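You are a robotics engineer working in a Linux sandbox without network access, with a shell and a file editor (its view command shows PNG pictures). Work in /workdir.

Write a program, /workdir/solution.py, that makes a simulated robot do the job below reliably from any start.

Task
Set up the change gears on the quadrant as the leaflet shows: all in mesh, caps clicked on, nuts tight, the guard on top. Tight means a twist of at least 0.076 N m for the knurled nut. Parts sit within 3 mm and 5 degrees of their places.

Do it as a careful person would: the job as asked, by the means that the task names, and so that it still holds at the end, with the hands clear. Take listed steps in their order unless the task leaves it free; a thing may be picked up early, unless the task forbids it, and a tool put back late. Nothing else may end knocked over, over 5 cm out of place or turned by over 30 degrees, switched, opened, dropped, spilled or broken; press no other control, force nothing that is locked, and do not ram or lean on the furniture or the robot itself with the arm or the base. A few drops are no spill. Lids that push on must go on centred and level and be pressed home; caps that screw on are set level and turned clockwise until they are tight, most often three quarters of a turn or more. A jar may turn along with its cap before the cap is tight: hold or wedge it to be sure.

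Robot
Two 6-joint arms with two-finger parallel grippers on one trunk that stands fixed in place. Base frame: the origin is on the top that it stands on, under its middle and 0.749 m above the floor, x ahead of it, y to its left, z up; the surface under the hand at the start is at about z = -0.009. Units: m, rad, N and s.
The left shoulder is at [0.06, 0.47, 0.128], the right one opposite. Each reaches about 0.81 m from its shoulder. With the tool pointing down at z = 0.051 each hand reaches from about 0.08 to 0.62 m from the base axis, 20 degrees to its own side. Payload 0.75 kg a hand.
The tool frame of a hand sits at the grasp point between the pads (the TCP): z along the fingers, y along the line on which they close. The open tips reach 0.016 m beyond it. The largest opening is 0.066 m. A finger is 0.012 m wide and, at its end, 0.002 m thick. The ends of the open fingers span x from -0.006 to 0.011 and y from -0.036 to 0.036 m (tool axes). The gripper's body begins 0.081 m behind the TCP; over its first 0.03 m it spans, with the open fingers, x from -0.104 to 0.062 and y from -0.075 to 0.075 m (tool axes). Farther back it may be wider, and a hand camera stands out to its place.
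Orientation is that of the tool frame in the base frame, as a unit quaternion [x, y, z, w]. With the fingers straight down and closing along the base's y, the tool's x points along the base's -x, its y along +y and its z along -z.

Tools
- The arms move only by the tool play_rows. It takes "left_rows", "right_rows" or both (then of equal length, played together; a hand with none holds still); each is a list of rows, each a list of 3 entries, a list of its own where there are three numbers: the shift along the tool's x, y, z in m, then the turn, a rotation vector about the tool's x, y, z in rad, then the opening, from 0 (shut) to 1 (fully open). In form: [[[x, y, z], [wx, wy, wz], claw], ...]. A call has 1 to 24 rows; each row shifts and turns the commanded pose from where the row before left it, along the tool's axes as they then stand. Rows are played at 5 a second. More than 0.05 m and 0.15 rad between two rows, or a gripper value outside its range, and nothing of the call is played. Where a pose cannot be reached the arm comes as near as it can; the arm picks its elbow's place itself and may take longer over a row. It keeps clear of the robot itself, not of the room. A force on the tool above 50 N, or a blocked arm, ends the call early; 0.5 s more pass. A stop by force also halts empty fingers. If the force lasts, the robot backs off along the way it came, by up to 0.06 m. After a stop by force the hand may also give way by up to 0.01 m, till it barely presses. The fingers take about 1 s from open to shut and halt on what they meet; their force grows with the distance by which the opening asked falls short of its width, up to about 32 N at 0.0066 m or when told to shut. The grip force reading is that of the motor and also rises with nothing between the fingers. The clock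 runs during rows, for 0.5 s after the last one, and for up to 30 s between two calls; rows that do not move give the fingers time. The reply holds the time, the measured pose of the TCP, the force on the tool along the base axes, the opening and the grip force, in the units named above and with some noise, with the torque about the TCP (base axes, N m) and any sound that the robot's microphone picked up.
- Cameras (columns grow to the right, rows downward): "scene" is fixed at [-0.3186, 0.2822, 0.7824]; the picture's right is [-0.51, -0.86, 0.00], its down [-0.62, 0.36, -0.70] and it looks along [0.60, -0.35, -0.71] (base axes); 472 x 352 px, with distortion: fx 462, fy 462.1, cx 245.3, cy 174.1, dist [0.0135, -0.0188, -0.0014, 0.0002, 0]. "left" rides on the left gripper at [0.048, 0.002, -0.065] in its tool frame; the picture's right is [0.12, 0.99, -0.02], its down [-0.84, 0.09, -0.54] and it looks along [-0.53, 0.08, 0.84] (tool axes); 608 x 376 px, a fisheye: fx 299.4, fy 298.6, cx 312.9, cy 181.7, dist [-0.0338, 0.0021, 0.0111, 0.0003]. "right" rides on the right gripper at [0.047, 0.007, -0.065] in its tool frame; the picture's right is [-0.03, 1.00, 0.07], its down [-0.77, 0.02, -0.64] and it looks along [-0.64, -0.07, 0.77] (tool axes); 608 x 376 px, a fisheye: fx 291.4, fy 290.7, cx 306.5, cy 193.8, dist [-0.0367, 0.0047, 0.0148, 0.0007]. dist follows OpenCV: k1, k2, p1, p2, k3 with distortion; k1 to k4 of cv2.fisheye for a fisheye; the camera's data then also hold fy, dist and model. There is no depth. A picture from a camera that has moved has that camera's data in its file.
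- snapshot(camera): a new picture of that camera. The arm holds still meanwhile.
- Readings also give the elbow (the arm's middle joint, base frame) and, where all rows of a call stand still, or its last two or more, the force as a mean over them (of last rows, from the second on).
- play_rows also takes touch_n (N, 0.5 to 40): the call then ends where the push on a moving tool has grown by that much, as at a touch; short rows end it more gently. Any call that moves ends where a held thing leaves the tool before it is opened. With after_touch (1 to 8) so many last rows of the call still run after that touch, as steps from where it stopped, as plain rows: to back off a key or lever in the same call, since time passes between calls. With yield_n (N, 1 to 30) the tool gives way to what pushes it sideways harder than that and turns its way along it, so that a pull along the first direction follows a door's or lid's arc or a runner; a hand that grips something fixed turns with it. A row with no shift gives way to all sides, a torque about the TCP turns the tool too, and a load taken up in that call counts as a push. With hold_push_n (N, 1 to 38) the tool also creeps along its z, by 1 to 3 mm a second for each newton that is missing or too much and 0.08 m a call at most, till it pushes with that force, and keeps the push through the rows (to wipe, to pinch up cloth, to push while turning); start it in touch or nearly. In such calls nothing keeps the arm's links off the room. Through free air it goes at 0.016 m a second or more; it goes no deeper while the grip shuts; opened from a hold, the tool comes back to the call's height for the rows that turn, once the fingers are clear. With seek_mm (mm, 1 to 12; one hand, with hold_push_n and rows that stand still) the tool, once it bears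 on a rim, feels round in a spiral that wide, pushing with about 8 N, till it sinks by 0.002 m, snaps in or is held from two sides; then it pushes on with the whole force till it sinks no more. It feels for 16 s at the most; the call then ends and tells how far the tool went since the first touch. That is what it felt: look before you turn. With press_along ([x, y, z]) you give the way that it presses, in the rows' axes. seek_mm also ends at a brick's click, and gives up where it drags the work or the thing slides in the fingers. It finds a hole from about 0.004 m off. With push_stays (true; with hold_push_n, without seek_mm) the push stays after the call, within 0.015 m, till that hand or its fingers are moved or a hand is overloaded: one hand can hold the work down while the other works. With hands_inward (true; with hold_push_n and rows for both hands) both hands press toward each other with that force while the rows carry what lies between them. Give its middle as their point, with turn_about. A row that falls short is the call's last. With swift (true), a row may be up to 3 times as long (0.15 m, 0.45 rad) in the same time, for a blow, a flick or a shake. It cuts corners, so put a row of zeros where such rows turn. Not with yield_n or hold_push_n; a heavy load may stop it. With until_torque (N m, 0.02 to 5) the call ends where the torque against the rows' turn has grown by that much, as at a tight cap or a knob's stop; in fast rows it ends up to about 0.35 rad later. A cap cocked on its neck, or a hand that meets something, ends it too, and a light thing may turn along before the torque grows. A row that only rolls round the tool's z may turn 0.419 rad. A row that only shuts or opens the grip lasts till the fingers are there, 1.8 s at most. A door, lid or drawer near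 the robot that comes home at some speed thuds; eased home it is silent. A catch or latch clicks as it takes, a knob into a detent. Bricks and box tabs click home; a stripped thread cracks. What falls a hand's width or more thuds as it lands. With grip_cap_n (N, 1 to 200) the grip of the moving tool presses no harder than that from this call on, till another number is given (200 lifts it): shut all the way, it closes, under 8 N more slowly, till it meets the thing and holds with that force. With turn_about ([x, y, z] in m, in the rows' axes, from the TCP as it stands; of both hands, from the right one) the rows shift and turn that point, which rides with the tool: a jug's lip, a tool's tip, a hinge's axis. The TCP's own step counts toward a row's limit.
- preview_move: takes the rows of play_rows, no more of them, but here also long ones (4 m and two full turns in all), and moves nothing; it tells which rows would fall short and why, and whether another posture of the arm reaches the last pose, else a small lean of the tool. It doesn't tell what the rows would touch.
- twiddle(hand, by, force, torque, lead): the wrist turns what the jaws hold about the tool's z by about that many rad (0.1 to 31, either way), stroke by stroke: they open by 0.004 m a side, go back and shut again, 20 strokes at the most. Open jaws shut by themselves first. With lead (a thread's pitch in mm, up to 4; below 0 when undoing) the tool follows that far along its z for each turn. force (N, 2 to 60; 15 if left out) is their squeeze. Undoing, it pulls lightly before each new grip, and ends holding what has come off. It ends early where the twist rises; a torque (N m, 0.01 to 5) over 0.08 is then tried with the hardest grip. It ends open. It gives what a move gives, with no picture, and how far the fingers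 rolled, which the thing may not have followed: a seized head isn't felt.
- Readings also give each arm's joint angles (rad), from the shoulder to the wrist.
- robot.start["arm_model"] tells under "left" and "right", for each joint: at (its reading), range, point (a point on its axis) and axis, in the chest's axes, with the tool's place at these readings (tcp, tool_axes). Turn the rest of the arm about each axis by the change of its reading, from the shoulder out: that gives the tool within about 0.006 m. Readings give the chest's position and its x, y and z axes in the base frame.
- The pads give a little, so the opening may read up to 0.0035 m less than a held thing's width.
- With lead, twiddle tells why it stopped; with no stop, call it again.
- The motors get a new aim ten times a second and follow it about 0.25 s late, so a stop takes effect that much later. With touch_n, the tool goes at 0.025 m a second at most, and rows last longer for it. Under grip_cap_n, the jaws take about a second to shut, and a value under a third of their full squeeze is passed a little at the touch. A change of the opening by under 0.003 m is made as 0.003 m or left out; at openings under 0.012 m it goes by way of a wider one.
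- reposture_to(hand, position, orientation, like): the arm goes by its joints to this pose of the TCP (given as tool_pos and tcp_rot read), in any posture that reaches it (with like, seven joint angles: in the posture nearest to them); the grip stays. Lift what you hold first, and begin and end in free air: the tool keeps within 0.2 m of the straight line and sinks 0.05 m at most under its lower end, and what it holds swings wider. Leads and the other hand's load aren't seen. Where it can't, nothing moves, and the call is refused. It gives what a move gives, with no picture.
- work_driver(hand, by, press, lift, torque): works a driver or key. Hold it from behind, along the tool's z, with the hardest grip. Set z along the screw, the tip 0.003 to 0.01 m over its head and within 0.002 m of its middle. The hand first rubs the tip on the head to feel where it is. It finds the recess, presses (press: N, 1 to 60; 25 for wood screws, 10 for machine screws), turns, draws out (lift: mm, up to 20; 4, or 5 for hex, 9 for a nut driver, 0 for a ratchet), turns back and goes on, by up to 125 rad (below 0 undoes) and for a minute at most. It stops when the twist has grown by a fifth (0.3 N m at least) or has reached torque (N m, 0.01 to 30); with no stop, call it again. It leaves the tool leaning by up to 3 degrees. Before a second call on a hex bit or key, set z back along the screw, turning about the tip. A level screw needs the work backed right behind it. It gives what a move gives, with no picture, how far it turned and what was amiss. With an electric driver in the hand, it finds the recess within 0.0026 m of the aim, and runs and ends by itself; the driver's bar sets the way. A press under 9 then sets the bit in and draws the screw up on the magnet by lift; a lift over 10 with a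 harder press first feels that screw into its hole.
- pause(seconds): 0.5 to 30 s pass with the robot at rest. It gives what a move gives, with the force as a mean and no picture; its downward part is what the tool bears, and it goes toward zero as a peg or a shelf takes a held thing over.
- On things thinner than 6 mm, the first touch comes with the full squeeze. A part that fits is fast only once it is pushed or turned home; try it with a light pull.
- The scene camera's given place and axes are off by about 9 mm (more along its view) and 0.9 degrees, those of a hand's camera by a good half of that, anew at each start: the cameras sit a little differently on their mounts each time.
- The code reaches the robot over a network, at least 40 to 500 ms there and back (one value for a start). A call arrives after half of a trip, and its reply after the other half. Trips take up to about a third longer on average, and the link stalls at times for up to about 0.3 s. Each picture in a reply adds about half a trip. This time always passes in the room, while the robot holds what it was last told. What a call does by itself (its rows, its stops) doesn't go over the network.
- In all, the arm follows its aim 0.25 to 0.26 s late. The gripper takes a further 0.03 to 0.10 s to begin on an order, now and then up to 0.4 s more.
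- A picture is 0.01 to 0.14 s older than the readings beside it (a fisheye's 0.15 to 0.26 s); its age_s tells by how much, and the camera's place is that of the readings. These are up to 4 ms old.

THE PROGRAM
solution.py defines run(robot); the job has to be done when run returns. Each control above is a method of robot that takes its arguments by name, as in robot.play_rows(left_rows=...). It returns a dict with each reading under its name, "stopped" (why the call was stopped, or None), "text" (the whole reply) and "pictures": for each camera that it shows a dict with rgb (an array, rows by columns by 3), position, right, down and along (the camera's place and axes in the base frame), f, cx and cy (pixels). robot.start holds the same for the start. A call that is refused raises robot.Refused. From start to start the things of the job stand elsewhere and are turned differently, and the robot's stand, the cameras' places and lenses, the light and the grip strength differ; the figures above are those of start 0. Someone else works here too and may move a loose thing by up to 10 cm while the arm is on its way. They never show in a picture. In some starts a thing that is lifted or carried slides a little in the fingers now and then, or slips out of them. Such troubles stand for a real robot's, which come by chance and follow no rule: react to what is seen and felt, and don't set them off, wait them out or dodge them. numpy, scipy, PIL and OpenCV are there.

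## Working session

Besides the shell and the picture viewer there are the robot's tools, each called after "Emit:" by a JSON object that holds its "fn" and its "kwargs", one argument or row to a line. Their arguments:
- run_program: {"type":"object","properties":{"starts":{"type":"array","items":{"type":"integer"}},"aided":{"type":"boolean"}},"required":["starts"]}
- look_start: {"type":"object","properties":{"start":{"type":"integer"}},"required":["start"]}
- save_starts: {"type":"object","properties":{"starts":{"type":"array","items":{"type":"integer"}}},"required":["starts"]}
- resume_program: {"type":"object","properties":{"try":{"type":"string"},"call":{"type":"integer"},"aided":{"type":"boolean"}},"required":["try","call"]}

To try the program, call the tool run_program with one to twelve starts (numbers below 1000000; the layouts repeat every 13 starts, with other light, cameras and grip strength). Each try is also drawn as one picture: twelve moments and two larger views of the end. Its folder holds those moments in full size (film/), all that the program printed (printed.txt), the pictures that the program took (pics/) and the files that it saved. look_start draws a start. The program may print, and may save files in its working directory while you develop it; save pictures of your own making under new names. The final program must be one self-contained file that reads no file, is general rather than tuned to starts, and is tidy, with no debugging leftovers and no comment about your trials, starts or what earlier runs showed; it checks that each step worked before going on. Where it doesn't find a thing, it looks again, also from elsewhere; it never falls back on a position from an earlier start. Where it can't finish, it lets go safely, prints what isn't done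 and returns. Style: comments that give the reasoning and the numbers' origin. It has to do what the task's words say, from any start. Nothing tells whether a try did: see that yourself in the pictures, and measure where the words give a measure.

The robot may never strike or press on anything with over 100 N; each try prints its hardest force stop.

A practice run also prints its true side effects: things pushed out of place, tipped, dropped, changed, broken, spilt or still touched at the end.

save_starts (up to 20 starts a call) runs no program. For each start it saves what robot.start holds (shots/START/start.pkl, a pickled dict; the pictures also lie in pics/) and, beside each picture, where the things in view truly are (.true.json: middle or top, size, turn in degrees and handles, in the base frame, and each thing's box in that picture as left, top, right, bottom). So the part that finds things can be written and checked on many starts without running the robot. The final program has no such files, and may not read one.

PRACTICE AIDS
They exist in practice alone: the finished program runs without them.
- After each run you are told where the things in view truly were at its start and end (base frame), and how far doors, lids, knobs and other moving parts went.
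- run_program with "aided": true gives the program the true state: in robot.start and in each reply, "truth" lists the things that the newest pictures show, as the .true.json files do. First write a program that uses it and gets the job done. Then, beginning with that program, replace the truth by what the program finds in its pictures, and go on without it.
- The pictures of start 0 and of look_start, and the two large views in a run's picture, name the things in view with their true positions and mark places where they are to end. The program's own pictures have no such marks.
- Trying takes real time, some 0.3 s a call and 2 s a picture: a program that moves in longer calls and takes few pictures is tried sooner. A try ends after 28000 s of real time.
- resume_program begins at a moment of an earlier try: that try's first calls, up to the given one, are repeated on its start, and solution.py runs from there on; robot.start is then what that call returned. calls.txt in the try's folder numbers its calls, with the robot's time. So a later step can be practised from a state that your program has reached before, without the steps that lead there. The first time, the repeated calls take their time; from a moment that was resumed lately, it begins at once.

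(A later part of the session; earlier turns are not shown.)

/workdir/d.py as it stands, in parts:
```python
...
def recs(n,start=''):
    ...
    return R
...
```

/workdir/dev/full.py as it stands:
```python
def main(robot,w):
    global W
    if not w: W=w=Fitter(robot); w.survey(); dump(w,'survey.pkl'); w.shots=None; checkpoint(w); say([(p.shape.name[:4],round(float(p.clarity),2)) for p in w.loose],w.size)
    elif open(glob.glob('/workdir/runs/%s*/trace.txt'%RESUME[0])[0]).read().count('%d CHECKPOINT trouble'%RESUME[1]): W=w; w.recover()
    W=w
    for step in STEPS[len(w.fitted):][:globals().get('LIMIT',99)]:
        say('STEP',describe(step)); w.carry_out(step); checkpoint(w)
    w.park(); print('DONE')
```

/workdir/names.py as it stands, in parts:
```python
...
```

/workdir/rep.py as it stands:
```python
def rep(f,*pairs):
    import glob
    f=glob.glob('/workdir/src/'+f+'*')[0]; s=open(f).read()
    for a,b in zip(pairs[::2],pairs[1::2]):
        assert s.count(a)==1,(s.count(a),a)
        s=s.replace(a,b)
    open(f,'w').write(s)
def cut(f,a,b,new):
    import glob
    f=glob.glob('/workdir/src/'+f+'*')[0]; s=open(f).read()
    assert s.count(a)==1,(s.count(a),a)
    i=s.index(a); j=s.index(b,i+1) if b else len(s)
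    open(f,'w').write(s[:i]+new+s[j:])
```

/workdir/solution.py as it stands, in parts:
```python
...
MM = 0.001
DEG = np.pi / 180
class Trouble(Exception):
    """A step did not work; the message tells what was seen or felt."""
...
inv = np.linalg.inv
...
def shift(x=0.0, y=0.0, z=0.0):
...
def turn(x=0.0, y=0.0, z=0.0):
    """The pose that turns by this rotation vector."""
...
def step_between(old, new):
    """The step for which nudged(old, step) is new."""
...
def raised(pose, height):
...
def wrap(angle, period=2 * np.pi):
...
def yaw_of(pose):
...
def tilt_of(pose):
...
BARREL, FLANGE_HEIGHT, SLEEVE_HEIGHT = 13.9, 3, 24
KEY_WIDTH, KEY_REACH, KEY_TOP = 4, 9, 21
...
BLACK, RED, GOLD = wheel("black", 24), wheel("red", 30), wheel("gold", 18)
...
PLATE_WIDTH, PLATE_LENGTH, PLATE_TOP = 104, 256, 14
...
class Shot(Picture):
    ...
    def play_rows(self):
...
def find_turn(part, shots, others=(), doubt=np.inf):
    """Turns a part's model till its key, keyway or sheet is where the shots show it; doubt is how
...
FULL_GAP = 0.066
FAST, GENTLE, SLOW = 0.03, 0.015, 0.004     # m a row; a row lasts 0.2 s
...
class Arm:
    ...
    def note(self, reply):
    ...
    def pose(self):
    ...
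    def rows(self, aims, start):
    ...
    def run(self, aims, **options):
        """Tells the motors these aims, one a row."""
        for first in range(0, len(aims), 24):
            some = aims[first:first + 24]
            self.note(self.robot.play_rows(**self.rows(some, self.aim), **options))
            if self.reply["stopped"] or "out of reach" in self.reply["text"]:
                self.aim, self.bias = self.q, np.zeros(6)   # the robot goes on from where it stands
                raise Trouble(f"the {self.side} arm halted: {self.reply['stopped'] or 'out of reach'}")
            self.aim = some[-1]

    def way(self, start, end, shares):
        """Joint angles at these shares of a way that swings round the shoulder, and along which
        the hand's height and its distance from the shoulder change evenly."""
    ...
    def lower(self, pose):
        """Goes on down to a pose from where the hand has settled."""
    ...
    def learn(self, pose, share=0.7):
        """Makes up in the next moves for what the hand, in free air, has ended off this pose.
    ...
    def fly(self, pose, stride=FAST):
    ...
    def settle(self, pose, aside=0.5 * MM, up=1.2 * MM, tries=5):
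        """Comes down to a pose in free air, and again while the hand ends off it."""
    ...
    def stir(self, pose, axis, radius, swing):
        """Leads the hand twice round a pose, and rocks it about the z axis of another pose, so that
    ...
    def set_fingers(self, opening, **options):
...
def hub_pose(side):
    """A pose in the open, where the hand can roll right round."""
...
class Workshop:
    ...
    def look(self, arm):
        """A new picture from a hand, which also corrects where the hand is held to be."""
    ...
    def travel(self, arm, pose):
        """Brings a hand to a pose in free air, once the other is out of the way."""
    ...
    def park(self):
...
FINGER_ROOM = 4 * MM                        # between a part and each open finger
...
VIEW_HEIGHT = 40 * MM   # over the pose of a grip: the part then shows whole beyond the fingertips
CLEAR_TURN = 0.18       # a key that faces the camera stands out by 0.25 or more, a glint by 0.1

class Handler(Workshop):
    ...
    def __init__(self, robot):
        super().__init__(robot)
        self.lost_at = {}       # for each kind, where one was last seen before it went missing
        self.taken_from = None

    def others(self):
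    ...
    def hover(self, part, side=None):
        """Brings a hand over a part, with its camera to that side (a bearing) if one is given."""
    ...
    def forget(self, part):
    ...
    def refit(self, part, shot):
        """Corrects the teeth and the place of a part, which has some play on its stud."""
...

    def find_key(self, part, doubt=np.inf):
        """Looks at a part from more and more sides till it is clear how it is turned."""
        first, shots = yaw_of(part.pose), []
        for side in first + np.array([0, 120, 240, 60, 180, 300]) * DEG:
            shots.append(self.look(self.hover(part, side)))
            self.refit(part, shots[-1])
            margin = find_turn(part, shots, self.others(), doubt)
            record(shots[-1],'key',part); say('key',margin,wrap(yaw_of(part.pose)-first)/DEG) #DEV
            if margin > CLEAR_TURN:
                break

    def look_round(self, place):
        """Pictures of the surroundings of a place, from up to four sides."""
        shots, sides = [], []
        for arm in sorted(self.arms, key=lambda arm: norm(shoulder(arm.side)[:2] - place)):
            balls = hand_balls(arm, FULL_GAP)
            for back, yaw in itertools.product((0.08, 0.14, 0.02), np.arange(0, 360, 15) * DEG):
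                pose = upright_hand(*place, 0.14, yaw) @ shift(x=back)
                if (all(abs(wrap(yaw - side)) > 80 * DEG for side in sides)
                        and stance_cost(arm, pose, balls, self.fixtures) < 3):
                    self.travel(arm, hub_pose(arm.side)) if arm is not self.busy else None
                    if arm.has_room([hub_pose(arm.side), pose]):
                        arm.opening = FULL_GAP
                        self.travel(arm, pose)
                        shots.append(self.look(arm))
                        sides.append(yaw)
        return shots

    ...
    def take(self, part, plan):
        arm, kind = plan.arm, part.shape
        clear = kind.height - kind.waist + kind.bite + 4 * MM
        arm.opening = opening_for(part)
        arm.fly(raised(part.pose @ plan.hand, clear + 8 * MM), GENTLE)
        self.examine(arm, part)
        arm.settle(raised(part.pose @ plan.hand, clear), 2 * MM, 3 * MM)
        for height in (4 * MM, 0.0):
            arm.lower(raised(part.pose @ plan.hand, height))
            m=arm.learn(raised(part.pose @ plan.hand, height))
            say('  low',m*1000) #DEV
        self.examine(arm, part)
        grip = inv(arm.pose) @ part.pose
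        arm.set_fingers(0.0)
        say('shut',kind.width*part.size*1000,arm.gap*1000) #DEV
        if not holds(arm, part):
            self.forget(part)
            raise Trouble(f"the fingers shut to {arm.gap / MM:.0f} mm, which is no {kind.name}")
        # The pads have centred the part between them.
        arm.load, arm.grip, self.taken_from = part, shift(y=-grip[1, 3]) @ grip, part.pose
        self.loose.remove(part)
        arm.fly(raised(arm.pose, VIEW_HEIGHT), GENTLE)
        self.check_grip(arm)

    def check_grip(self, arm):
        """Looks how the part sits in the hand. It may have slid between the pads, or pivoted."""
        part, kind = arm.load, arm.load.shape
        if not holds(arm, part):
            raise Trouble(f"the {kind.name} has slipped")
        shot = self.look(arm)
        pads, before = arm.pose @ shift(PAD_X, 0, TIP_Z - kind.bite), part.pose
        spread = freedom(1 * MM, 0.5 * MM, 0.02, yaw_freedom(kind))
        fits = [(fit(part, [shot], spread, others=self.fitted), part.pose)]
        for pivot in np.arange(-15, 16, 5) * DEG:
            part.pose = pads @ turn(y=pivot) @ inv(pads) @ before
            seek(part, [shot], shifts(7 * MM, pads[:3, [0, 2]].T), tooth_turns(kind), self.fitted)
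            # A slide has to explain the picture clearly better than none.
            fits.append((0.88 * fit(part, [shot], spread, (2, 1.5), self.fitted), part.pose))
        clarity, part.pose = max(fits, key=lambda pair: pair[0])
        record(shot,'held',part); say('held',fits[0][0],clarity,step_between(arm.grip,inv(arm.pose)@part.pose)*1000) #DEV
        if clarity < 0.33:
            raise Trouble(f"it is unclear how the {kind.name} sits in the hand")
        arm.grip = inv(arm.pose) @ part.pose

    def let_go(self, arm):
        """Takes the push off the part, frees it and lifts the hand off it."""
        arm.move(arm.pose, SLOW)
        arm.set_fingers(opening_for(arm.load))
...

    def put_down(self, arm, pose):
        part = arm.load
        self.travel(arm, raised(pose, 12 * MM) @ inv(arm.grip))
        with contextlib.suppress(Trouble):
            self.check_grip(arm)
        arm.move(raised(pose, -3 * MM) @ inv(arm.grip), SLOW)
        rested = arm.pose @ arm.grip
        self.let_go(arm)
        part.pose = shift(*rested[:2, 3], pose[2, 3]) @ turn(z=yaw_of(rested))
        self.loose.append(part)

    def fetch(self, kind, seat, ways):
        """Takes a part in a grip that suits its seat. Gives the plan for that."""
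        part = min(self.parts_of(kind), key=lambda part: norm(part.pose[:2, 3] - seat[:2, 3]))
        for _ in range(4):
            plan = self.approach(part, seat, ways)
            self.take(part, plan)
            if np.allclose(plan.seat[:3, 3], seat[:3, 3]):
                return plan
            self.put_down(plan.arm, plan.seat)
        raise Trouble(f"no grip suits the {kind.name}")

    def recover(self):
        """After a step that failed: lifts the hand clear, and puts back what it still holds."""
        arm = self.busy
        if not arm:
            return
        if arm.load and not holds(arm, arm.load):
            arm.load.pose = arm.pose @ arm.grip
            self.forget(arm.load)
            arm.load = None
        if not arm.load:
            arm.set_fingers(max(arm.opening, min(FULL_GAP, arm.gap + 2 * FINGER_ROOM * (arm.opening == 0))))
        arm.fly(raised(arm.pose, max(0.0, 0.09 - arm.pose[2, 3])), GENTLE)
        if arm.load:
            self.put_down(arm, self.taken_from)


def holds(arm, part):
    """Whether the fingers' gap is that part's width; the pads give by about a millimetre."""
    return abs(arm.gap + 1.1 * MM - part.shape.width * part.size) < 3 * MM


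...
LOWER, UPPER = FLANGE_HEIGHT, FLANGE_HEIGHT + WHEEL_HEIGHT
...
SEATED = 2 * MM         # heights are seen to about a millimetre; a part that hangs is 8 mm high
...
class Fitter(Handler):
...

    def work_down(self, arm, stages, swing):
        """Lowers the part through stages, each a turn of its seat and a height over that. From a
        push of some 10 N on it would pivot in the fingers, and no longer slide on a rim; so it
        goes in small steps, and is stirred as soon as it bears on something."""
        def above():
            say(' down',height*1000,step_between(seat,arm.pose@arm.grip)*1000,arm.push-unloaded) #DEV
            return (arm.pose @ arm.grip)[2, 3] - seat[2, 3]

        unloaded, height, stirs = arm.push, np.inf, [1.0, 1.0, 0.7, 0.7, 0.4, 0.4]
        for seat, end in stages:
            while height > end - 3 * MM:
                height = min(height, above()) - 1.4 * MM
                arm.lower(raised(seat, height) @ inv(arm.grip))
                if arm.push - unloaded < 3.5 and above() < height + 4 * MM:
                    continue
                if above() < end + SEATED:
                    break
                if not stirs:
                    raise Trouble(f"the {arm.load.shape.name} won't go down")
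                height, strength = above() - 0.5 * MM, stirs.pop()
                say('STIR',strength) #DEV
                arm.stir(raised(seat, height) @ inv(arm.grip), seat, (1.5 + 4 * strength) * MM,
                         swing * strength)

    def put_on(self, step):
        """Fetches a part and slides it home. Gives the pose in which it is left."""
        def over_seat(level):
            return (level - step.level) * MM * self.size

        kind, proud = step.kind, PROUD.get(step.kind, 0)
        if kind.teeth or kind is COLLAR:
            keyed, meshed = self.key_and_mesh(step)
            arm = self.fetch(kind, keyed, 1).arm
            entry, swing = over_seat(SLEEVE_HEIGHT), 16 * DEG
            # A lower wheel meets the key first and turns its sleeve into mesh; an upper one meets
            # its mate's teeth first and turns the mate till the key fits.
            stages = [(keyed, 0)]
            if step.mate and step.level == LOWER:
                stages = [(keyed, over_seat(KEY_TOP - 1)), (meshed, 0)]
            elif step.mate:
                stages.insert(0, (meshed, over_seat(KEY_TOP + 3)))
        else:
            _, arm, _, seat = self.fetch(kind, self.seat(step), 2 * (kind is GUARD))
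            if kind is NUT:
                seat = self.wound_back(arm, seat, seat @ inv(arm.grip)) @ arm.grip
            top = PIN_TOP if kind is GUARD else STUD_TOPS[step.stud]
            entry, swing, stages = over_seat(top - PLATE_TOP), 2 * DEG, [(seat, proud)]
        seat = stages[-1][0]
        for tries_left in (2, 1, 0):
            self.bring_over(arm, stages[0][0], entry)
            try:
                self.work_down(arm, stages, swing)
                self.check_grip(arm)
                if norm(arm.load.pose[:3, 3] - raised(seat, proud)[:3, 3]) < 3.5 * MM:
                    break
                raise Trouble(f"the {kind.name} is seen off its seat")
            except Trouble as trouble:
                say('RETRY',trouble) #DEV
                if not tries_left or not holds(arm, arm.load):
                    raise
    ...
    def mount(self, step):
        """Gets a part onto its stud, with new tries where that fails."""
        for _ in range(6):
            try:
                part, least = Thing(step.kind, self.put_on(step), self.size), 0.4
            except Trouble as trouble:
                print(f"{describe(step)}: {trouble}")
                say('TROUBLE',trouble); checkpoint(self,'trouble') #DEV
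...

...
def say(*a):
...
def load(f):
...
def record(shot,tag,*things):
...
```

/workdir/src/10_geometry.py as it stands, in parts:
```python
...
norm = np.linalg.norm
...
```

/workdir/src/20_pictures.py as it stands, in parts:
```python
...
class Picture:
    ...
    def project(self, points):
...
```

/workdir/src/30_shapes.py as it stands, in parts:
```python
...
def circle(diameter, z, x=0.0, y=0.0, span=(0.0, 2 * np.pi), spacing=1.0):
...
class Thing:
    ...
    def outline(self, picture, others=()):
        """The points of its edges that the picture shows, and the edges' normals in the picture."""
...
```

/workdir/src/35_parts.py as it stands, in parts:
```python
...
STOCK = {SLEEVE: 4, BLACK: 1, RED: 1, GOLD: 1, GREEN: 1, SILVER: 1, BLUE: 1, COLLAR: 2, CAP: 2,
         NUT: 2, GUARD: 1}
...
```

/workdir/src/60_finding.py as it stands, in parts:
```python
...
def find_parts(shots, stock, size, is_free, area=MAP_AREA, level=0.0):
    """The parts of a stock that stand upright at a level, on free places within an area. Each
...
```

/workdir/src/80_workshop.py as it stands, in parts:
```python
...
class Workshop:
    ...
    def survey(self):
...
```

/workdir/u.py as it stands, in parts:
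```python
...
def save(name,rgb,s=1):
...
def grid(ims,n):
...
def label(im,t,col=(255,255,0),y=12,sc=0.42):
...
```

```bash
cd /workdir && python - <<'E'
from rep import *
# ---- arm
rep('70','''            self.note(self.robot.play_rows(**self.rows(some, self.aim), **options))
            if self.reply["stopped"] or "out of reach" in self.reply["text"]:
                self.aim, self.bias = self.q, np.zeros(6)   # the robot goes on from where it stands
                raise Trouble(f"the {self.side} arm halted: {self.reply['stopped'] or 'out of reach'}")
''','''            try:
                self.note(self.robot.play_rows(**self.rows(some, self.aim), **options))
            except self.robot.Refused as refusal:
                raise Trouble(f"the robot refused a move: {refusal}") from refusal
            if self.reply["stopped"] or "out of reach" in self.reply["text"]:
                self.aim, self.bias = self.q, np.zeros(6)   # the robot goes on from where it stands
                raise Trouble(self.reply["stopped"] or f"a pose is out of the {self.side} reach")
''')
# ---- handling
cut('90','    def find_key(','    def look_round(','''    def find_key(self, part, doubt=np.inf):
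        """Looks at a part from more and more sides till it is clear how it is turned. One side
        will do only where it bears out what was thought, and nothing has gone wrong yet."""
        first, shots = yaw_of(part.pose), []
        # On the black wheel, the number beside the keyway has to be seen as well.
        sides = first + (np.array([0, 120, 240, 60, 180, 300]) - 60 * (part.shape is BLACK)) * DEG
        for side in sides:
            shots.append(self.look(self.hover(part, side)))
            part.pose = part.pose @ turn(z=first - yaw_of(part.pose))
            self.refit(part, shots[-1])
            margin = find_turn(part, shots, self.others(), np.inf if self.failures else doubt)
            record(shots[-1],'key',part); say('key',margin,wrap(yaw_of(part.pose)-first)/DEG) #DEV
            expected = abs(wrap(yaw_of(part.pose) - first)) < 30 * DEG and not self.failures
            if margin > CLEAR_TURN and (expected or len(shots) > 1 + max(1, self.failures)):
                break

''')
rep('90','''        self.taken_from = None
''','''        self.taken_at = None    # the pose of the hand as it took its load
        self.failures = 0       # of the step in hand
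''','''            if margin > CLEAR_TURN:
                part.pose = seen.pose
            elif not tries:
                self.find_key(part)
                continue
''','''            agrees = margin > CLEAR_TURN and abs(wrap(yaw_of(seen.pose) - planned)) < 30 * DEG
            if not tries and margin < np.inf and (self.failures or not agrees):
                self.find_key(part)
                continue
            if agrees:
                part.pose = seen.pose
''','''            m=arm.learn(raised(part.pose @ plan.hand, height))
            say('  low',m*1000) #DEV
''','''            arm.learn(raised(part.pose @ plan.hand, height))
''','''arm.load, arm.grip, self.taken_from = part, shift(y=-grip[1, 3]) @ grip, part.pose''',
'''arm.load, arm.grip, self.taken_at = part, shift(y=-grip[1, 3]) @ grip, arm.pose''',
'''        arm.grip = inv(arm.pose) @ part.pose

''','''        arm.grip = inv(arm.pose) @ part.pose
        if tilt_of(self.taken_at @ arm.grip) > 15 * DEG:
            raise Trouble(f"the {kind.name} has swivelled in the fingers")

''','self.put_down(plan.arm, plan.seat)','self.put_down(plan.arm, plan.seat @ plan.hand)',
'''                    self.travel(arm, hub_pose(arm.side)) if arm is not self.busy else None
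''','''                    if arm is not self.busy:
                        self.park()
''')
cut('90','    def put_down(','    def fetch(','''    def put_down(self, arm, hand):
        """Sets the part on the bench by feel, with the hand at about this pose."""
        part = arm.load
        self.travel(arm, raised(hand, 20 * MM))
        with contextlib.suppress(Trouble):
            self.check_grip(arm)
        arm.settle(raised(hand, 11 * MM), tries=1)
        unloaded = arm.push
        for height in np.arange(8, -13, -2) * MM:
            arm.lower(raised(hand, height))
            if arm.push - unloaded > TOUCH:
                break
        rested = arm.pose @ arm.grip
        say('rested',height*1000,rested[2,3]*1000,tilt_of(rested)/DEG) #DEV
        self.let_go(arm)
        part.pose = shift(*rested[:2, 3]) @ turn(z=yaw_of(rested))
        self.loose.append(part)

''')
cut('90','    def recover(','def holds(','''    def recover(self):
        """After a step that failed: lifts the hand clear, and puts back what it still holds."""
        arm = self.busy
        for _ in range(3 if arm else 0):
            with contextlib.suppress(Trouble):
                if arm.load and not holds(arm, arm.load):
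                    arm.load.pose = arm.pose @ arm.grip
                    self.forget(arm.load)
                    arm.load = None
                if not arm.load and arm.opening == 0:
                    arm.set_fingers(min(FULL_GAP, arm.gap + 2 * FINGER_ROOM))
                arm.fly(raised(arm.pose, max(0.0, 0.09 - arm.pose[2, 3])), GENTLE)
                if arm.load:
                    self.put_down(arm, self.taken_at)
                return


''')
rep('90','''CLEAR_TURN = 0.18 ''','''TOUCH = 3.5             # N; as the hand comes down freely, the force reads within 1.5 N
CLEAR_TURN = 0.18 ''')
# ---- job
cut('95','    def work_down(','    def put_on(','''    def work_down(self, arm, stages, last_rim, swing):
        """Lowers the part through stages, each a turn of its seat and a height over that. From a
        push of some 10 N on it would pivot in the fingers, and no longer slide on a rim; so it
        goes in small steps, and is stirred as soon as it bears on something. Once it is well past
        the last rim, only friction is left, and a firmer push sets it straight."""
        def above():
            say(' down',height*1000,step_between(seat,arm.pose@arm.grip)*1000,arm.push-unloaded) #DEV
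            return (arm.pose @ arm.grip)[2, 3] - seat[2, 3]

        unloaded, height, stirs = arm.push, np.inf, [1.0, 1.0, 0.7, 0.7, 0.4, 0.4]
        for seat, end in stages:
            while height > end - 3 * MM or above() > end + SEATED:
                step, push, trail = (2.4, 12, 8) if above() < last_rim - 4 * MM else (1.4, TOUCH, 4)
                height = min(height, above()) - step * MM
                arm.lower(raised(seat, height) @ inv(arm.grip))
                if arm.push - unloaded < push and above() < height + trail * MM:
                    continue
                if above() < end + SEATED:
                    break
                if not stirs:
                    raise Trouble(f"the {arm.load.shape.name} won't go down")
                height, strength = above() - 0.5 * MM, stirs.pop()
                say('STIR',strength) #DEV
                arm.stir(raised(seat, height) @ inv(arm.grip), seat, (1.5 + 4 * strength) * MM,
                         swing * strength)

''')
rep('95','''            entry, swing = over_seat(SLEEVE_HEIGHT), 16 * DEG
''','''            entry, last_rim, swing = over_seat(SLEEVE_HEIGHT), over_seat(KEY_TOP), 16 * DEG
''','''                stages = [(keyed, over_seat(KEY_TOP - 1)), (meshed, 0)]
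''','''                stages, last_rim = [(keyed, over_seat(KEY_TOP - 1)), (meshed, 0)], over_seat(UPPER)
''','''            entry, swing, stages = over_seat(top - PLATE_TOP), 2 * DEG, [(seat, proud)]
''','''            entry = last_rim = over_seat(top - PLATE_TOP)
            swing, stages = 2 * DEG, [(seat, proud)]
''','for tries_left in (2, 1, 0):','for tries_left in (1, 0):','self.work_down(arm, stages, swing)','self.work_down(arm, stages, last_rim, swing)',
'''        for _ in range(6):
            try:
                part, least''','''        for self.failures in range(6):
            try:
                part, least''')
E
./mk dev/full.py && python names.py solution.py | grep -v 'unused local' | grep -v PX
cat > mon.sh <<'E'
#!/bin/bash
while true; do echo $(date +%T) $(ps -eo rss,cmd | grep -i python | grep -v grep | awk '{n++; s+=$1} END{print n, int(s/1000)}') $(free -m | awk 'NR==2{print $3,$7}'); sleep 30; done > /tmp/mon.txt
E
chmod +x mon.sh; (setsid nohup ./mon.sh >/dev/null 2>&1 &); free -m; cat /sys/fs/cgroup/memory.max 2>/dev/null
```

```text
undefined run W
unused globals {'os', 'sys', '_', 'run'}
unused methods ['__getattr__']
               total        used        free      shared  buff/cache   available
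Mem:            3984         374        3175          13         666        3610
Swap:              0           0           0
```

```bash
cd /workdir && cat > /tmp/a.py <<'E'
exec(open('d.py').read())
import resource
for s in (0,3,4,6):
    w=load('runs/024_start%d/survey.pkl'%s); t=time.time(); m0=resource.getrusage(0).ru_maxrss/1000
    P=find_parts(w.shots,STOCK,w.size,w.is_free)
    print(s,len(P),'%.0fs'%(time.time()-t),m0,resource.getrusage(0).ru_maxrss/1000,' '.join('%s%.0f'%(p.shape.name[:3],p.clarity*100) for p in P), max(min(norm(p.pose[:2,3]-o.pose[:2,3]) for o in w.loose if o.shape is p.shape) for p in P)*1000)
    del w
E
python /tmp/a.py
```

```text
0 17 18s 135.444 393.624 blu81 sle77 gre76 col75 sle75 gol75 sil74 col74 cap72 sle70 sle69 nut69 nut67 cap67 red63 bla63 gua51 0.12954540456676197
3 17 17s 393.624 393.624 col81 gre77 col77 blu76 sle72 gol71 red70 bla70 sle68 cap68 sil67 nut67 gua64 sle64 cap63 sle62 nut60 0.12490032510533834
4 17 18s 393.624 393.624 sil77 sle77 nut76 sle75 cap75 sle73 nut72 gre72 col71 col70 blu68 red67 sle65 cap63 gol62 bla61 gua53 0.09144734294546351
6 17 17s 393.624 393.624 sil79 sle73 col72 sle71 sle70 col69 nut66 nut66 sle65 blu63 gre62 cap62 red58 cap57 gol56 gua48 bla45 0.16169961352581008
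```

Emit:
{"fn": "run_program", "kwargs": {
  "starts": [1,2,5,7,8],
  "aided": true
}}

```text
start 1: the program ran to its end; ended at 2034 s after 1166 calls; force stops 0; side effects: none; picture: runs/025_start1/film.png
truly, at the start (base frame, m): black change wheel middle [0.336, 0.115, 0.001], turned -55.0 degrees; red change wheel middle [0.049, 0.2, 0.001], turned -119.0 degrees; gold change wheel middle [0.217, 0.301, 0.001], turned -174.0 degrees; green change wheel middle [0.229, 0.095, 0.001], turned 118.0 degrees; silver change wheel middle [0.086, -0.033, 0.001], turned 177.0 degrees; blue change wheel middle [0.119, 0.24, 0.001], turned -176.0 degrees; keyed sleeve middle [0.328, -0.244, 0.007], turned 170.0 degrees; keyed sleeve middle [0.384, -0.327, 0.007], turned 73.0 degrees; keyed sleeve middle [0.253, -0.226, 0.007], turned -88.0 degrees; keyed sleeve middle [0.301, -0.323, 0.007], turned 91.0 degrees; spacing collar middle [0.266, -0.274, 0.001], turned 166.0 degrees; spacing collar middle [0.414, -0.264, 0.001], turned -137.0 degrees; gear guard middle [0.394, -0.034, 0.009], turned -72.0 degrees; knurled nut middle [0.354, -0.483, 0.006], turned -179.0 degrees; retaining cap middle [0.13, 0.013, 0.001], turned -23.0 degrees; knurled nut middle [0.082, -0.158, 0.006], turned 107.0 degrees
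truly, at the end (base frame, m): black change wheel middle [0.222, -0.017, 0.018], turned -106.0 degrees; red change wheel middle [0.247, -0.047, 0.018], turned -123.0 degrees; green change wheel middle [0.266, -0.12, 0.018], turned -125.0 degrees; silver change wheel middle [0.247, -0.047, 0.028], turned -126.0 degrees; blue change wheel middle [0.24, -0.088, 0.028], turned -129.0 degrees; keyed sleeve middle [0.247, -0.047, 0.021], turned -126.0 degrees; keyed sleeve middle [0.265, -0.12, 0.021], turned -126.0 degrees; keyed sleeve middle [0.222, -0.017, 0.021], turned -106.0 degrees; keyed sleeve middle [0.24, -0.088, 0.021], turned -130.0 degrees; spacing collar middle [0.222, -0.017, 0.028], turned -107.0 degrees; spacing collar middle [0.266, -0.119, 0.028], turned -125.0 degrees; gear guard middle [0.245, -0.072, 0.071], turned -76.0 degrees; knurled nut middle [0.265, -0.12, 0.043], turned -153.0 degrees; retaining cap middle [0.247, -0.047, 0.038], turned -48.0 degrees; knurled nut middle [0.223, -0.016, 0.043], turned 54.0 degrees; retaining cap middle [0.24, -0.088, 0.038], turned -69.0 degrees
DONE
calls 1166 real 1760 cpu 132 mem 478

start 2: the program ran to its end; ended at 2045 s after 1176 calls; force stops 0; side effects: none; picture: runs/025_start2/film.png
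truly, at the start (base frame, m): black change wheel middle [0.071, -0.326, 0.003], turned -129.0 degrees; red change wheel middle [0.321, 0.058, 0.003], turned 14.0 degrees; gold change wheel middle [0.134, -0.174, 0.003], turned 159.0 degrees; green change wheel middle [0.146, 0.197, 0.003], turned -137.0 degrees; silver change wheel middle [0.36, 0.154, 0.003], turned -8.0 degrees; blue change wheel middle [0.156, 0.063, 0.003], turned 175.0 degrees; keyed sleeve middle [0.352, -0.39, 0.01], turned -90.0 degrees; keyed sleeve middle [0.168, -0.111, 0.01], turned 18.0 degrees; keyed sleeve middle [0.287, -0.177, 0.01], turned 153.0 degrees; keyed sleeve middle [0.247, -0.212, 0.01], turned 177.0 degrees; spacing collar middle [0.236, 0.176, 0.003], turned -100.0 degrees; spacing collar middle [0.178, -0.234, 0.003], turned -103.0 degrees; gear guard middle [0.383, -0.113, 0.012], turned -101.0 degrees; knurled nut middle [0.264, -0.339, 0.009], turned 170.0 degrees; retaining cap middle [0.413, 0.221, 0.004], turned 120.0 degrees; knurled nut middle [0.328, -0.017, 0.009], turned -94.0 degrees
truly, at the end (base frame, m): black change wheel middle [0.227, -0.002, 0.021], turned -90.0 degrees; red change wheel middle [0.241, -0.039, 0.021], turned -118.0 degrees; green change wheel middle [0.237, -0.114, 0.021], turned -113.0 degrees; silver change wheel middle [0.241, -0.038, 0.03], turned -122.0 degrees; blue change wheel middle [0.222, -0.075, 0.03], turned -129.0 degrees; keyed sleeve middle [0.237, -0.114, 0.024], turned -113.0 degrees; keyed sleeve middle [0.227, -0.002, 0.024], turned -90.0 degrees; keyed sleeve middle [0.222, -0.075, 0.024], turned -128.0 degrees; spacing collar middle [0.227, -0.002, 0.03], turned -91.0 degrees; spacing collar middle [0.237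, -0.113, 0.03], turned -114.0 degrees; gear guard middle [0.232, -0.062, 0.074], turned -93.0 degrees; knurled nut middle [0.237, -0.114, 0.046], turned -72.0 degrees; retaining cap middle [0.241, -0.039, 0.041], turned 87.0 degrees; knurled nut middle [0.227, -0.002, 0.046], turned 1.0 degrees; retaining cap middle [0.222, -0.075, 0.041], turned -77.0 degrees; clipboard middle [0.522, -0.568, 0.008], turned -98.0 degrees
DONE
calls 1176 real 1905 cpu 122 mem 475

start 5: the program ran to its end; ended at 2198 s after 1403 calls; force stops 0; side effects: none; picture: runs/025_start5/film.png
truly, at the start (base frame, m): black change wheel middle [0.459, 0.114, -0.001], turned 62.0 degrees; red change wheel middle [0.186, 0.469, -0.001], turned 14.0 degrees; gold change wheel middle [0.341, 0.231, -0.001], turned 95.0 degrees; green change wheel middle [0.343, 0.315, -0.001], turned 174.0 degrees; silver change wheel middle [0.358, 0.134, -0.001], turned 174.0 degrees; blue change wheel middle [0.356, 0.415, -0.001], turned -63.0 degrees; keyed sleeve middle [0.385, 0.054, 0.006], turned -4.0 degrees; keyed sleeve middle [0.384, -0.095, 0.006], turned -165.0 degrees; keyed sleeve middle [0.345, -0.019, 0.006], turned -16.0 degrees; keyed sleeve middle [0.216, -0.205, 0.006], turned -76.0 degrees; spacing collar middle [0.13, -0.058, -0.001], turned 17.0 degrees; spacing collar middle [0.312, -0.134, -0.001], turned -9.0 degrees; gear guard middle [0.15, 0.155, 0.008], turned -75.0 degrees; knurled nut middle [0.193, -0.003, 0.004], turned 40.0 degrees; retaining cap middle [0.381, -0.204, -0.001], turned 121.0 degrees; knurled nut middle [0.183, -0.309, 0.004], turned -31.0 degrees
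truly, at the end (base frame, m): black change wheel middle [0.259, 0.113, 0.017], turned 118.0 degrees; red change wheel middle [0.274, 0.075, 0.017], turned 123.0 degrees; green change wheel middle [0.27, -0.002, 0.017], turned -110.0 degrees; silver change wheel middle [0.274, 0.075, 0.027], turned 119.0 degrees; blue change wheel middle [0.255, 0.037, 0.027], turned -133.0 degrees; spacing collar middle [0.259, 0.112, 0.027], turned 116.0 degrees; spacing collar middle [0.271, -0.002, 0.027], turned -112.0 degrees; gear guard middle [0.265, 0.05, 0.072], turned -93.0 degrees; knurled nut middle [0.259, 0.113, 0.043], turned -118.0 degrees; retaining cap middle [0.255, 0.037, 0.038], turned 138.0 degrees; knurled nut middle [0.271, -0.003, 0.043], turned -124.0 degrees; retaining cap middle [0.274, 0.075, 0.038], turned -25.0 degrees; clipboard middle [0.54, -0.439, 0.003], turned -94.0 degrees; calculator middle [0.564, 0.482, 0.004], turned -49.0 degrees
red wheel on stud 2: the red wheel has swivelled in the fingers
red wheel on stud 2: the red wheel is not where it was
red wheel on stud 2: a pose is out of the left reach
DONE
calls 1403 real 1919 cpu 161 mem 493

start 7: the program ran to its end; ended at 612 s after 365 calls; force stops 0; side effects: none; picture: runs/025_start7/film.png
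truly, at the start (base frame, m): black change wheel middle [0.152, -0.295, -0.001], turned 43.0 degrees; red change wheel middle [0.407, 0.181, -0.001], turned -81.0 degrees; gold change wheel middle [0.355, 0.319, -0.001], turned -161.0 degrees; green change wheel middle [0.288, 0.497, -0.001], turned 169.0 degrees; silver change wheel middle [0.338, -0.209, -0.001], turned 2.0 degrees; blue change wheel middle [0.288, 0.421, -0.001], turned 163.0 degrees; keyed sleeve middle [0.19, -0.207, 0.006], turned -72.0 degrees; keyed sleeve middle [0.172, 0.085, 0.006], turned 29.0 degrees; keyed sleeve middle [0.182, -0.122, 0.006], turned -126.0 degrees; keyed sleeve middle [0.175, -0.06, 0.006], turned 177.0 degrees; spacing collar middle [0.32, -0.27, -0.001], turned 1.0 degrees; spacing collar middle [0.092, 0.138, -0.001], turned 32.0 degrees; gear guard middle [0.432, -0.001, 0.008], turned -64.0 degrees; knurled nut middle [0.244, -0.091, 0.005], turned -92.0 degrees; retaining cap middle [0.011, -0.136, 0.0], turned -45.0 degrees; knurled nut middle [0.149, 0.014, 0.005], turned 179.0 degrees
truly, at the end (base frame, m): black change wheel middle [0.152, -0.295, -0.001], turned 43.0 degrees; red change wheel middle [0.407, 0.181, -0.001], turned -81.0 degrees; gold change wheel middle [0.355, 0.319, -0.001], turned -161.0 degrees; green change wheel middle [0.288, 0.497, -0.001], turned 169.0 degrees; silver change wheel middle [0.338, -0.209, -0.001], turned 2.0 degrees; blue change wheel middle [0.288, 0.421, -0.001], turned 163.0 degrees; keyed sleeve middle [0.285, 0.069, 0.02], turned -102.0 degrees; keyed sleeve middle [0.272, 0.107, 0.02], turned 114.0 degrees; keyed sleeve middle [0.182, -0.122, 0.006], turned -126.0 degrees; keyed sleeve middle [0.175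, -0.06, 0.006], turned 177.0 degrees; spacing collar middle [0.32, -0.27, -0.001], turned 1.0 degrees; gear guard middle [0.432, -0.001, 0.008], turned -64.0 degrees; knurled nut middle [0.244, -0.091, 0.005], turned -92.0 degrees; retaining cap middle [0.011, -0.136, 0.0], turned -45.0 degrees; knurled nut middle [0.149, 0.014, 0.005], turned 179.0 degrees; retaining cap middle [0.21, 0.241, 0.0], turned -69.0 degrees
sleeve on stud 3: the sleeve is not where it was
sleeve on stud 3: the sleeve is not where it was
sleeve on stud 3: the sleeve is not where it was
sleeve on stud 3: the sleeve is not where it was
sleeve on stud 3: the sleeve is not where it was
sleeve on stud 3: the sleeve is not where it was
~~^^^^^^
  File "solution.py", line 2062, in carry_out
    part = self.mount(step)
  File "solution.py", line 1992, in mount
    raise Trouble("six tries failed")
<run_path>.Trouble: six tries failed

calls 365 real 560 cpu 82 mem 486

start 8: the program ran to its end; ended at 2190 s after 1312 calls; force stops 0; side effects: none; picture: runs/025_start8/film.png
truly, at the start (base frame, m): red change wheel middle [0.481, 0.11, -0.002], turned -96.0 degrees; gold change wheel middle [0.481, -0.248, -0.002], turned -151.0 degrees; green change wheel middle [0.221, 0.345, -0.002], turned 178.0 degrees; silver change wheel middle [0.19, 0.044, -0.002], turned 119.0 degrees; blue change wheel middle [0.288, 0.169, -0.002], turned -114.0 degrees; keyed sleeve middle [0.184, -0.019, 0.006], turned 41.0 degrees; keyed sleeve middle [0.272, -0.213, 0.006], turned -59.0 degrees; keyed sleeve middle [0.198, -0.403, 0.006], turned 101.0 degrees; keyed sleeve middle [0.34, -0.26, 0.006], turned -55.0 degrees; spacing collar middle [0.466, 0.174, -0.002], turned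 7.0 degrees; spacing collar middle [0.092, -0.046, -0.002], turned -65.0 degrees; gear guard middle [0.374, 0.012, 0.007], turned 94.0 degrees; knurled nut middle [0.042, -0.199, 0.004], turned -26.0 degrees; retaining cap middle [0.487, -0.162, -0.001], turned 50.0 degrees; knurled nut middle [0.34, -0.334, 0.004], turned -117.0 degrees; retaining cap middle [0.266, -0.297, -0.001], turned 127.0 degrees
truly, at the end (base frame, m): black change wheel middle [0.266, 0.053, 0.016], turned 105.0 degrees; red change wheel middle [0.283, 0.015, 0.016], turned -102.0 degrees; green change wheel middle [0.282, -0.062, 0.016], turned 115.0 degrees; silver change wheel middle [0.283, 0.015, 0.026], turned -106.0 degrees; blue change wheel middle [0.265, -0.024, 0.026], turned -103.0 degrees; spacing collar middle [0.282, -0.062, 0.026], turned 118.0 degrees; spacing collar middle [0.266, 0.053, 0.026], turned 99.0 degrees; gear guard middle [0.274, -0.009, 0.071], turned 90.0 degrees; knurled nut middle [0.266, 0.053, 0.043], turned -152.0 degrees; retaining cap middle [0.283, 0.015, 0.038], turned 72.0 degrees; knurled nut middle [0.282, -0.062, 0.043], turned 170.0 degrees; retaining cap middle [0.265, -0.023, 0.038], turned 153.0 degrees; calculator middle [0.544, 0.47, 0.003], turned -48.0 degrees; clipboard middle [0.565, -0.49, 0.003], turned -96.0 degrees
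sleeve on stud 4: a pose is out of the right reach
sleeve on stud 4: a pose is out of the right reach
sleeve on stud 4: a pose is out of the right reach
sleeve on stud 4: a pose is out of the right reach
cap on stud 2: the right hand stays 6 mm off its aim
DONE
calls 1312 real 1922 cpu 132 mem 491
```

```bash
cd /workdir && ./sm 25 -b | cut -c1-330; sort -k3 -n /tmp/mon.txt | tail -1; for s in 1 2 5 7 8; do ./tr 25 $s | grep -m1 "^138 \[" | tr -d "()' " | sed 's/,0\./:/g'; done
```

```text
== 025_start1
441 gold3 n49 F7 c56 k45 L3/12 S@19 z0
1098 guarp n65 F4 c42 R1/12 k10 k15 k13 k20 R1/12 S@9 z0
== 025_start2
467 gold3 n57 F6 c47 k39 R1 S@20 z-0
578 silv2 n74 F16 c57 k47 L2 S@2 S@2 S@2 S@2 z1
1121 guarp n52 F11 c39 R1 k29 R1 z0
== 025_start5
250 slee3 n57 F9 c50 R1 S@30 S@28 z-2
406 red2 n219 F13 c11 k47 L6/24 TR425(eel has swivelled in fingers) k32 k38 k41 L5/24 TR459(ed wheel is not where it was) k31 k29 k31 k29 stock491 L2 k63 k55 k55 TR519(a pose is out of left reach) k30 k36 k41 k40 k40 L2 k59 k58 k62 k62 k70 L2 z1
777 blue3 n190 F8 c73 k33 stock923 L0 S@10 z1
1360 guarp n40 F12 c47 L1 z-0
== 025_start7
207 slee2 n105 F5 c39 R2/12 k12 k13 k20 R2/12 RE273(sleeve is seen off its seat) z1
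312 slee3 n53 F0 c23 L1 TR319(sleeve is not where it was) L3/12 TR324(sleeve is not where it was) stock329 L1 TR333(sleeve is not where it was) stock346 L2 TR350(sleeve is not where it was) L2/12 TR355(sleeve is not where it was) stock360 L9/12 TR364(sleeve is not where it was)
== 025_start8
138 slee1 n62 F13 c42 L0 L0 S@26 S@15 z-0
200 slee2 n75 F16 c44 R0 k13 k24 R1 S@28 S@24 S@24 z0
321 slee4 n134 F8 c43 R3/12 TR330(a pose is out of right reach) R3/12 TR341(a pose is out of right reach) R3/12 TR352(a pose is out of right reach) R3/12 TR363(a pose is out of right reach) R3/12 k1 k19 k20 k28 k29 k27 R4/12 z0
512 red2 n48 F12 c71 k32 L2/12 S@20 z1
616 gree4 n58 F12 c65 k37 L2/12 S@12 z1
782 coll1 n52 F9 c55 k42 R4/12 S@8 z3
887 cap2 n94 F8 c54 R1 TR920( hand stays 6 mm off its aim) R1 z1
1259 guarp n50 F13 c35 L2/12 S@10 S@3 z-0?46
138[silv:87,red:79,slee:75,coll:75,coll:74,gree:74,slee:73,cap:72,blue:7,nut:69,cap:69,slee:68,gold:66,slee:65,nut:62,blac:54,guar:52]0.97
138[red:78,slee:77,gold:76,gree:76,blue:75,coll:73,coll:7,silv:69,blac:66,slee:64,slee:61,cap:58,cap:57,nut:57,slee:56,nut:54,guar:51]1.0
138[coll:75,gold:73,coll:71,red:71,blue:7,nut:69,cap:69,slee:67,silv:66,gree:65,cap:64,slee:54,nut:53,guar:5,blac:49,slee:49,slee:47]0.98
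138[coll:81,blue:75,blac:75,coll:72,gree:7,silv:7,gold:68,red:66,slee:65,cap:63,slee:62,cap:62,slee:61,slee:57,nut:52,guar:51,nut:47]1.0sort: cannot read: /tmp/mon.txt: No such file or directory
```

View /workdir/runs/025_start7/film.png

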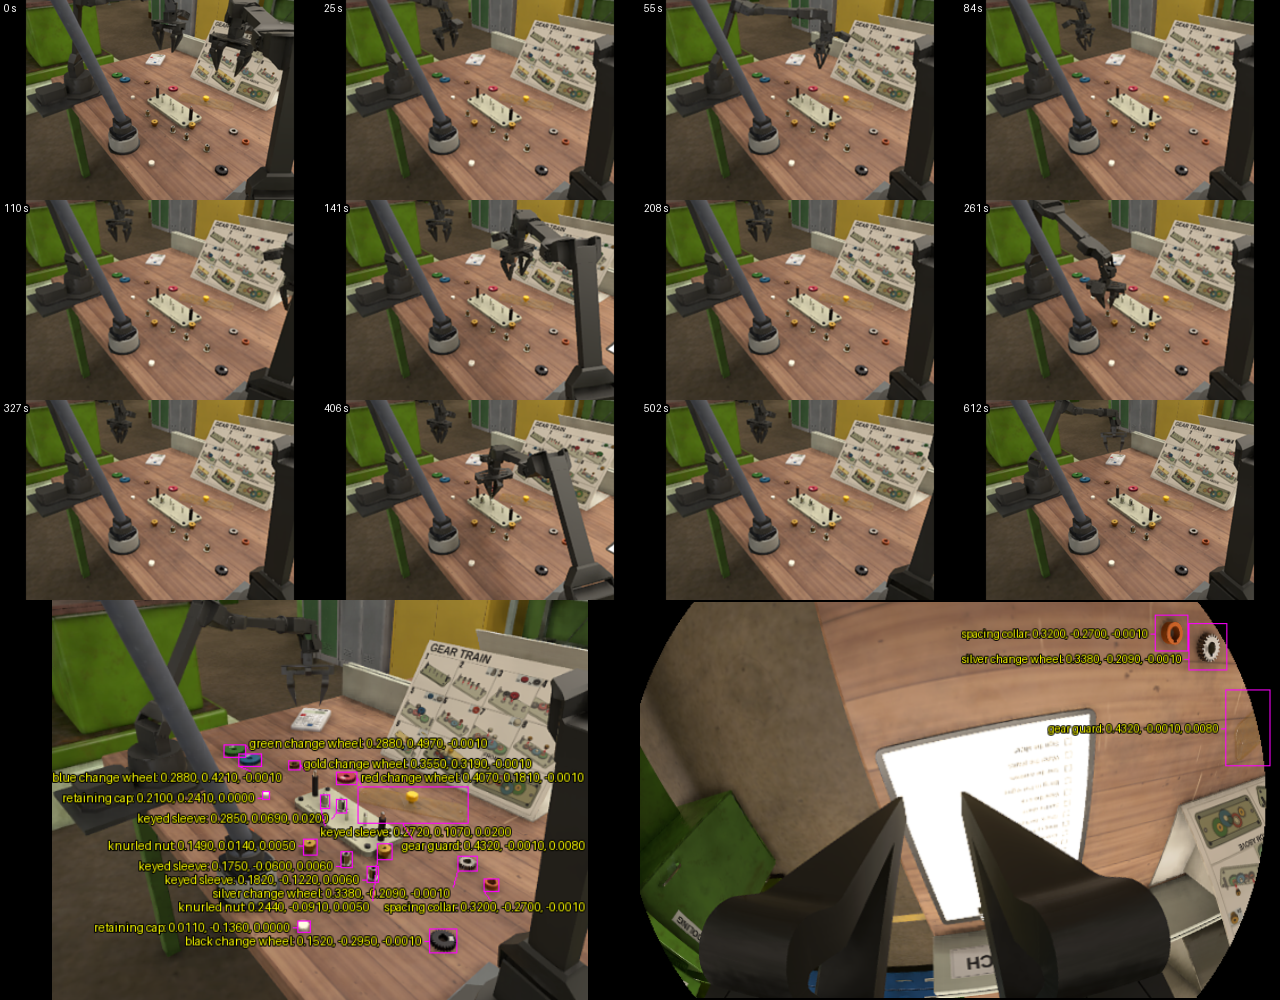

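```bash
cd /workdir && ./tl 25 7 312 365 150 | grep -v -e CHECK -e TROUBLE; cat > /tmp/a.py <<'E'
exec(open('d.py').read())
R=[r for r in recs(25,7) if r[0]>312]
def over(x,T):
    im=x.rgb.copy()
    for t in T:
        for p in x.project(t.outline(x,[x.hand])[0]): cv2.circle(im,tuple(int(a*16) for a in p),6,(0,255,255),-1,cv2.LINE_AA,4)
    return im
w=load('runs/025_start7/survey.pkl')
for r in R: print(r[0],r[3].play*1000)
save('a',grid([label(over(r[3],r[4]+[w.quadrant]),r[0]) for r in R[:6]],3))
E
python /tmp/a.py
```

```text
312 stud 0.52 0.52 [-0. -0.15 0.53 -0. -0. 0.]
312 STEP sleeve on stud 3
316 PLAN sleeve left 1.48 lean 0.0 [0.6 0.52] [0.27 0.03 0.01]
319 examine sleeve 0.28 0.23
321 PLAN sleeve left 2.59 lean 12.0 [0.63 0.52] [0.27 0.03 0.01]
324 examine sleeve 0.33 0.22
329 stock [('cap', array([0.64, 0.53]), np.float64(0.48)), ('cap', array([0.55, 0.48]), np.float64(0.44)), ('nut', array([0.59, 0.54]), np.float64(0.4
330 PLAN sleeve left 1.15 lean 0.0 [0.6 0.5] [0.27 0.03 0.01]
333 examine sleeve 0.24 0.16
346 stock [('sleeve', array([0.59, 0.53]), np.float64(0.41)), ('sleeve', array([0.63, 0.53]), np.float64(0.39)), ('nut', array([0.56, 0.54]), np.float
347 PLAN sleeve left 1.6 lean 0.0 [0.59 0.53] [0.27 0.03 0.01]
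350 examine sleeve 0.28 0.22
352 PLAN sleeve left 2.39 lean 12.0 [0.63 0.53] [0.27 0.03 0.01]
355 examine sleeve 0.29 0.24
360 stock [('cap', array([0.64, 0.53]), np.float64(0.5)), ('cap', array([0.56, 0.49]), np.float64(0.45)), ('nut', array([0.59, 0.48]), np.float64(0.39
361 PLAN sleeve left 8.87 lean 12.0 [0.55 0.48] [0.27 0.03 0.01]
364 examine sleeve 0.23 0.11
365 Traceback (most recent call last):
319 [-0.39 -0.07 -0.13  0.15 -0.87 -0.15 -0.17 -0.07 -0.01  0.45 -0.88  0.04]
324 [-1.06 -0.55  0.35  0.41 -1.1  -0.12 -0.3  -0.04 -0.02  0.32 -1.29 -0.03]
333 [ 0.5   1.1  -0.5  -0.85 -0.31  0.33  0.01 -0.1   0.01  0.64 -0.22 -0.02]
350 [ 0.26  0.94 -1.36 -0.28  0.83  0.34  0.04 -0.06  0.02  0.44 -0.   -0.03]
355 [-0.1   0.22 -1.08 -0.28  0.79  0.85 -0.08 -0.05  0.03  0.43 -0.38 -0.02]
364 [-0.6   0.86 -0.98  0.7  -0.31  0.11 -0.05 -0.02  0.    0.21 -0.39 -0.01]
```

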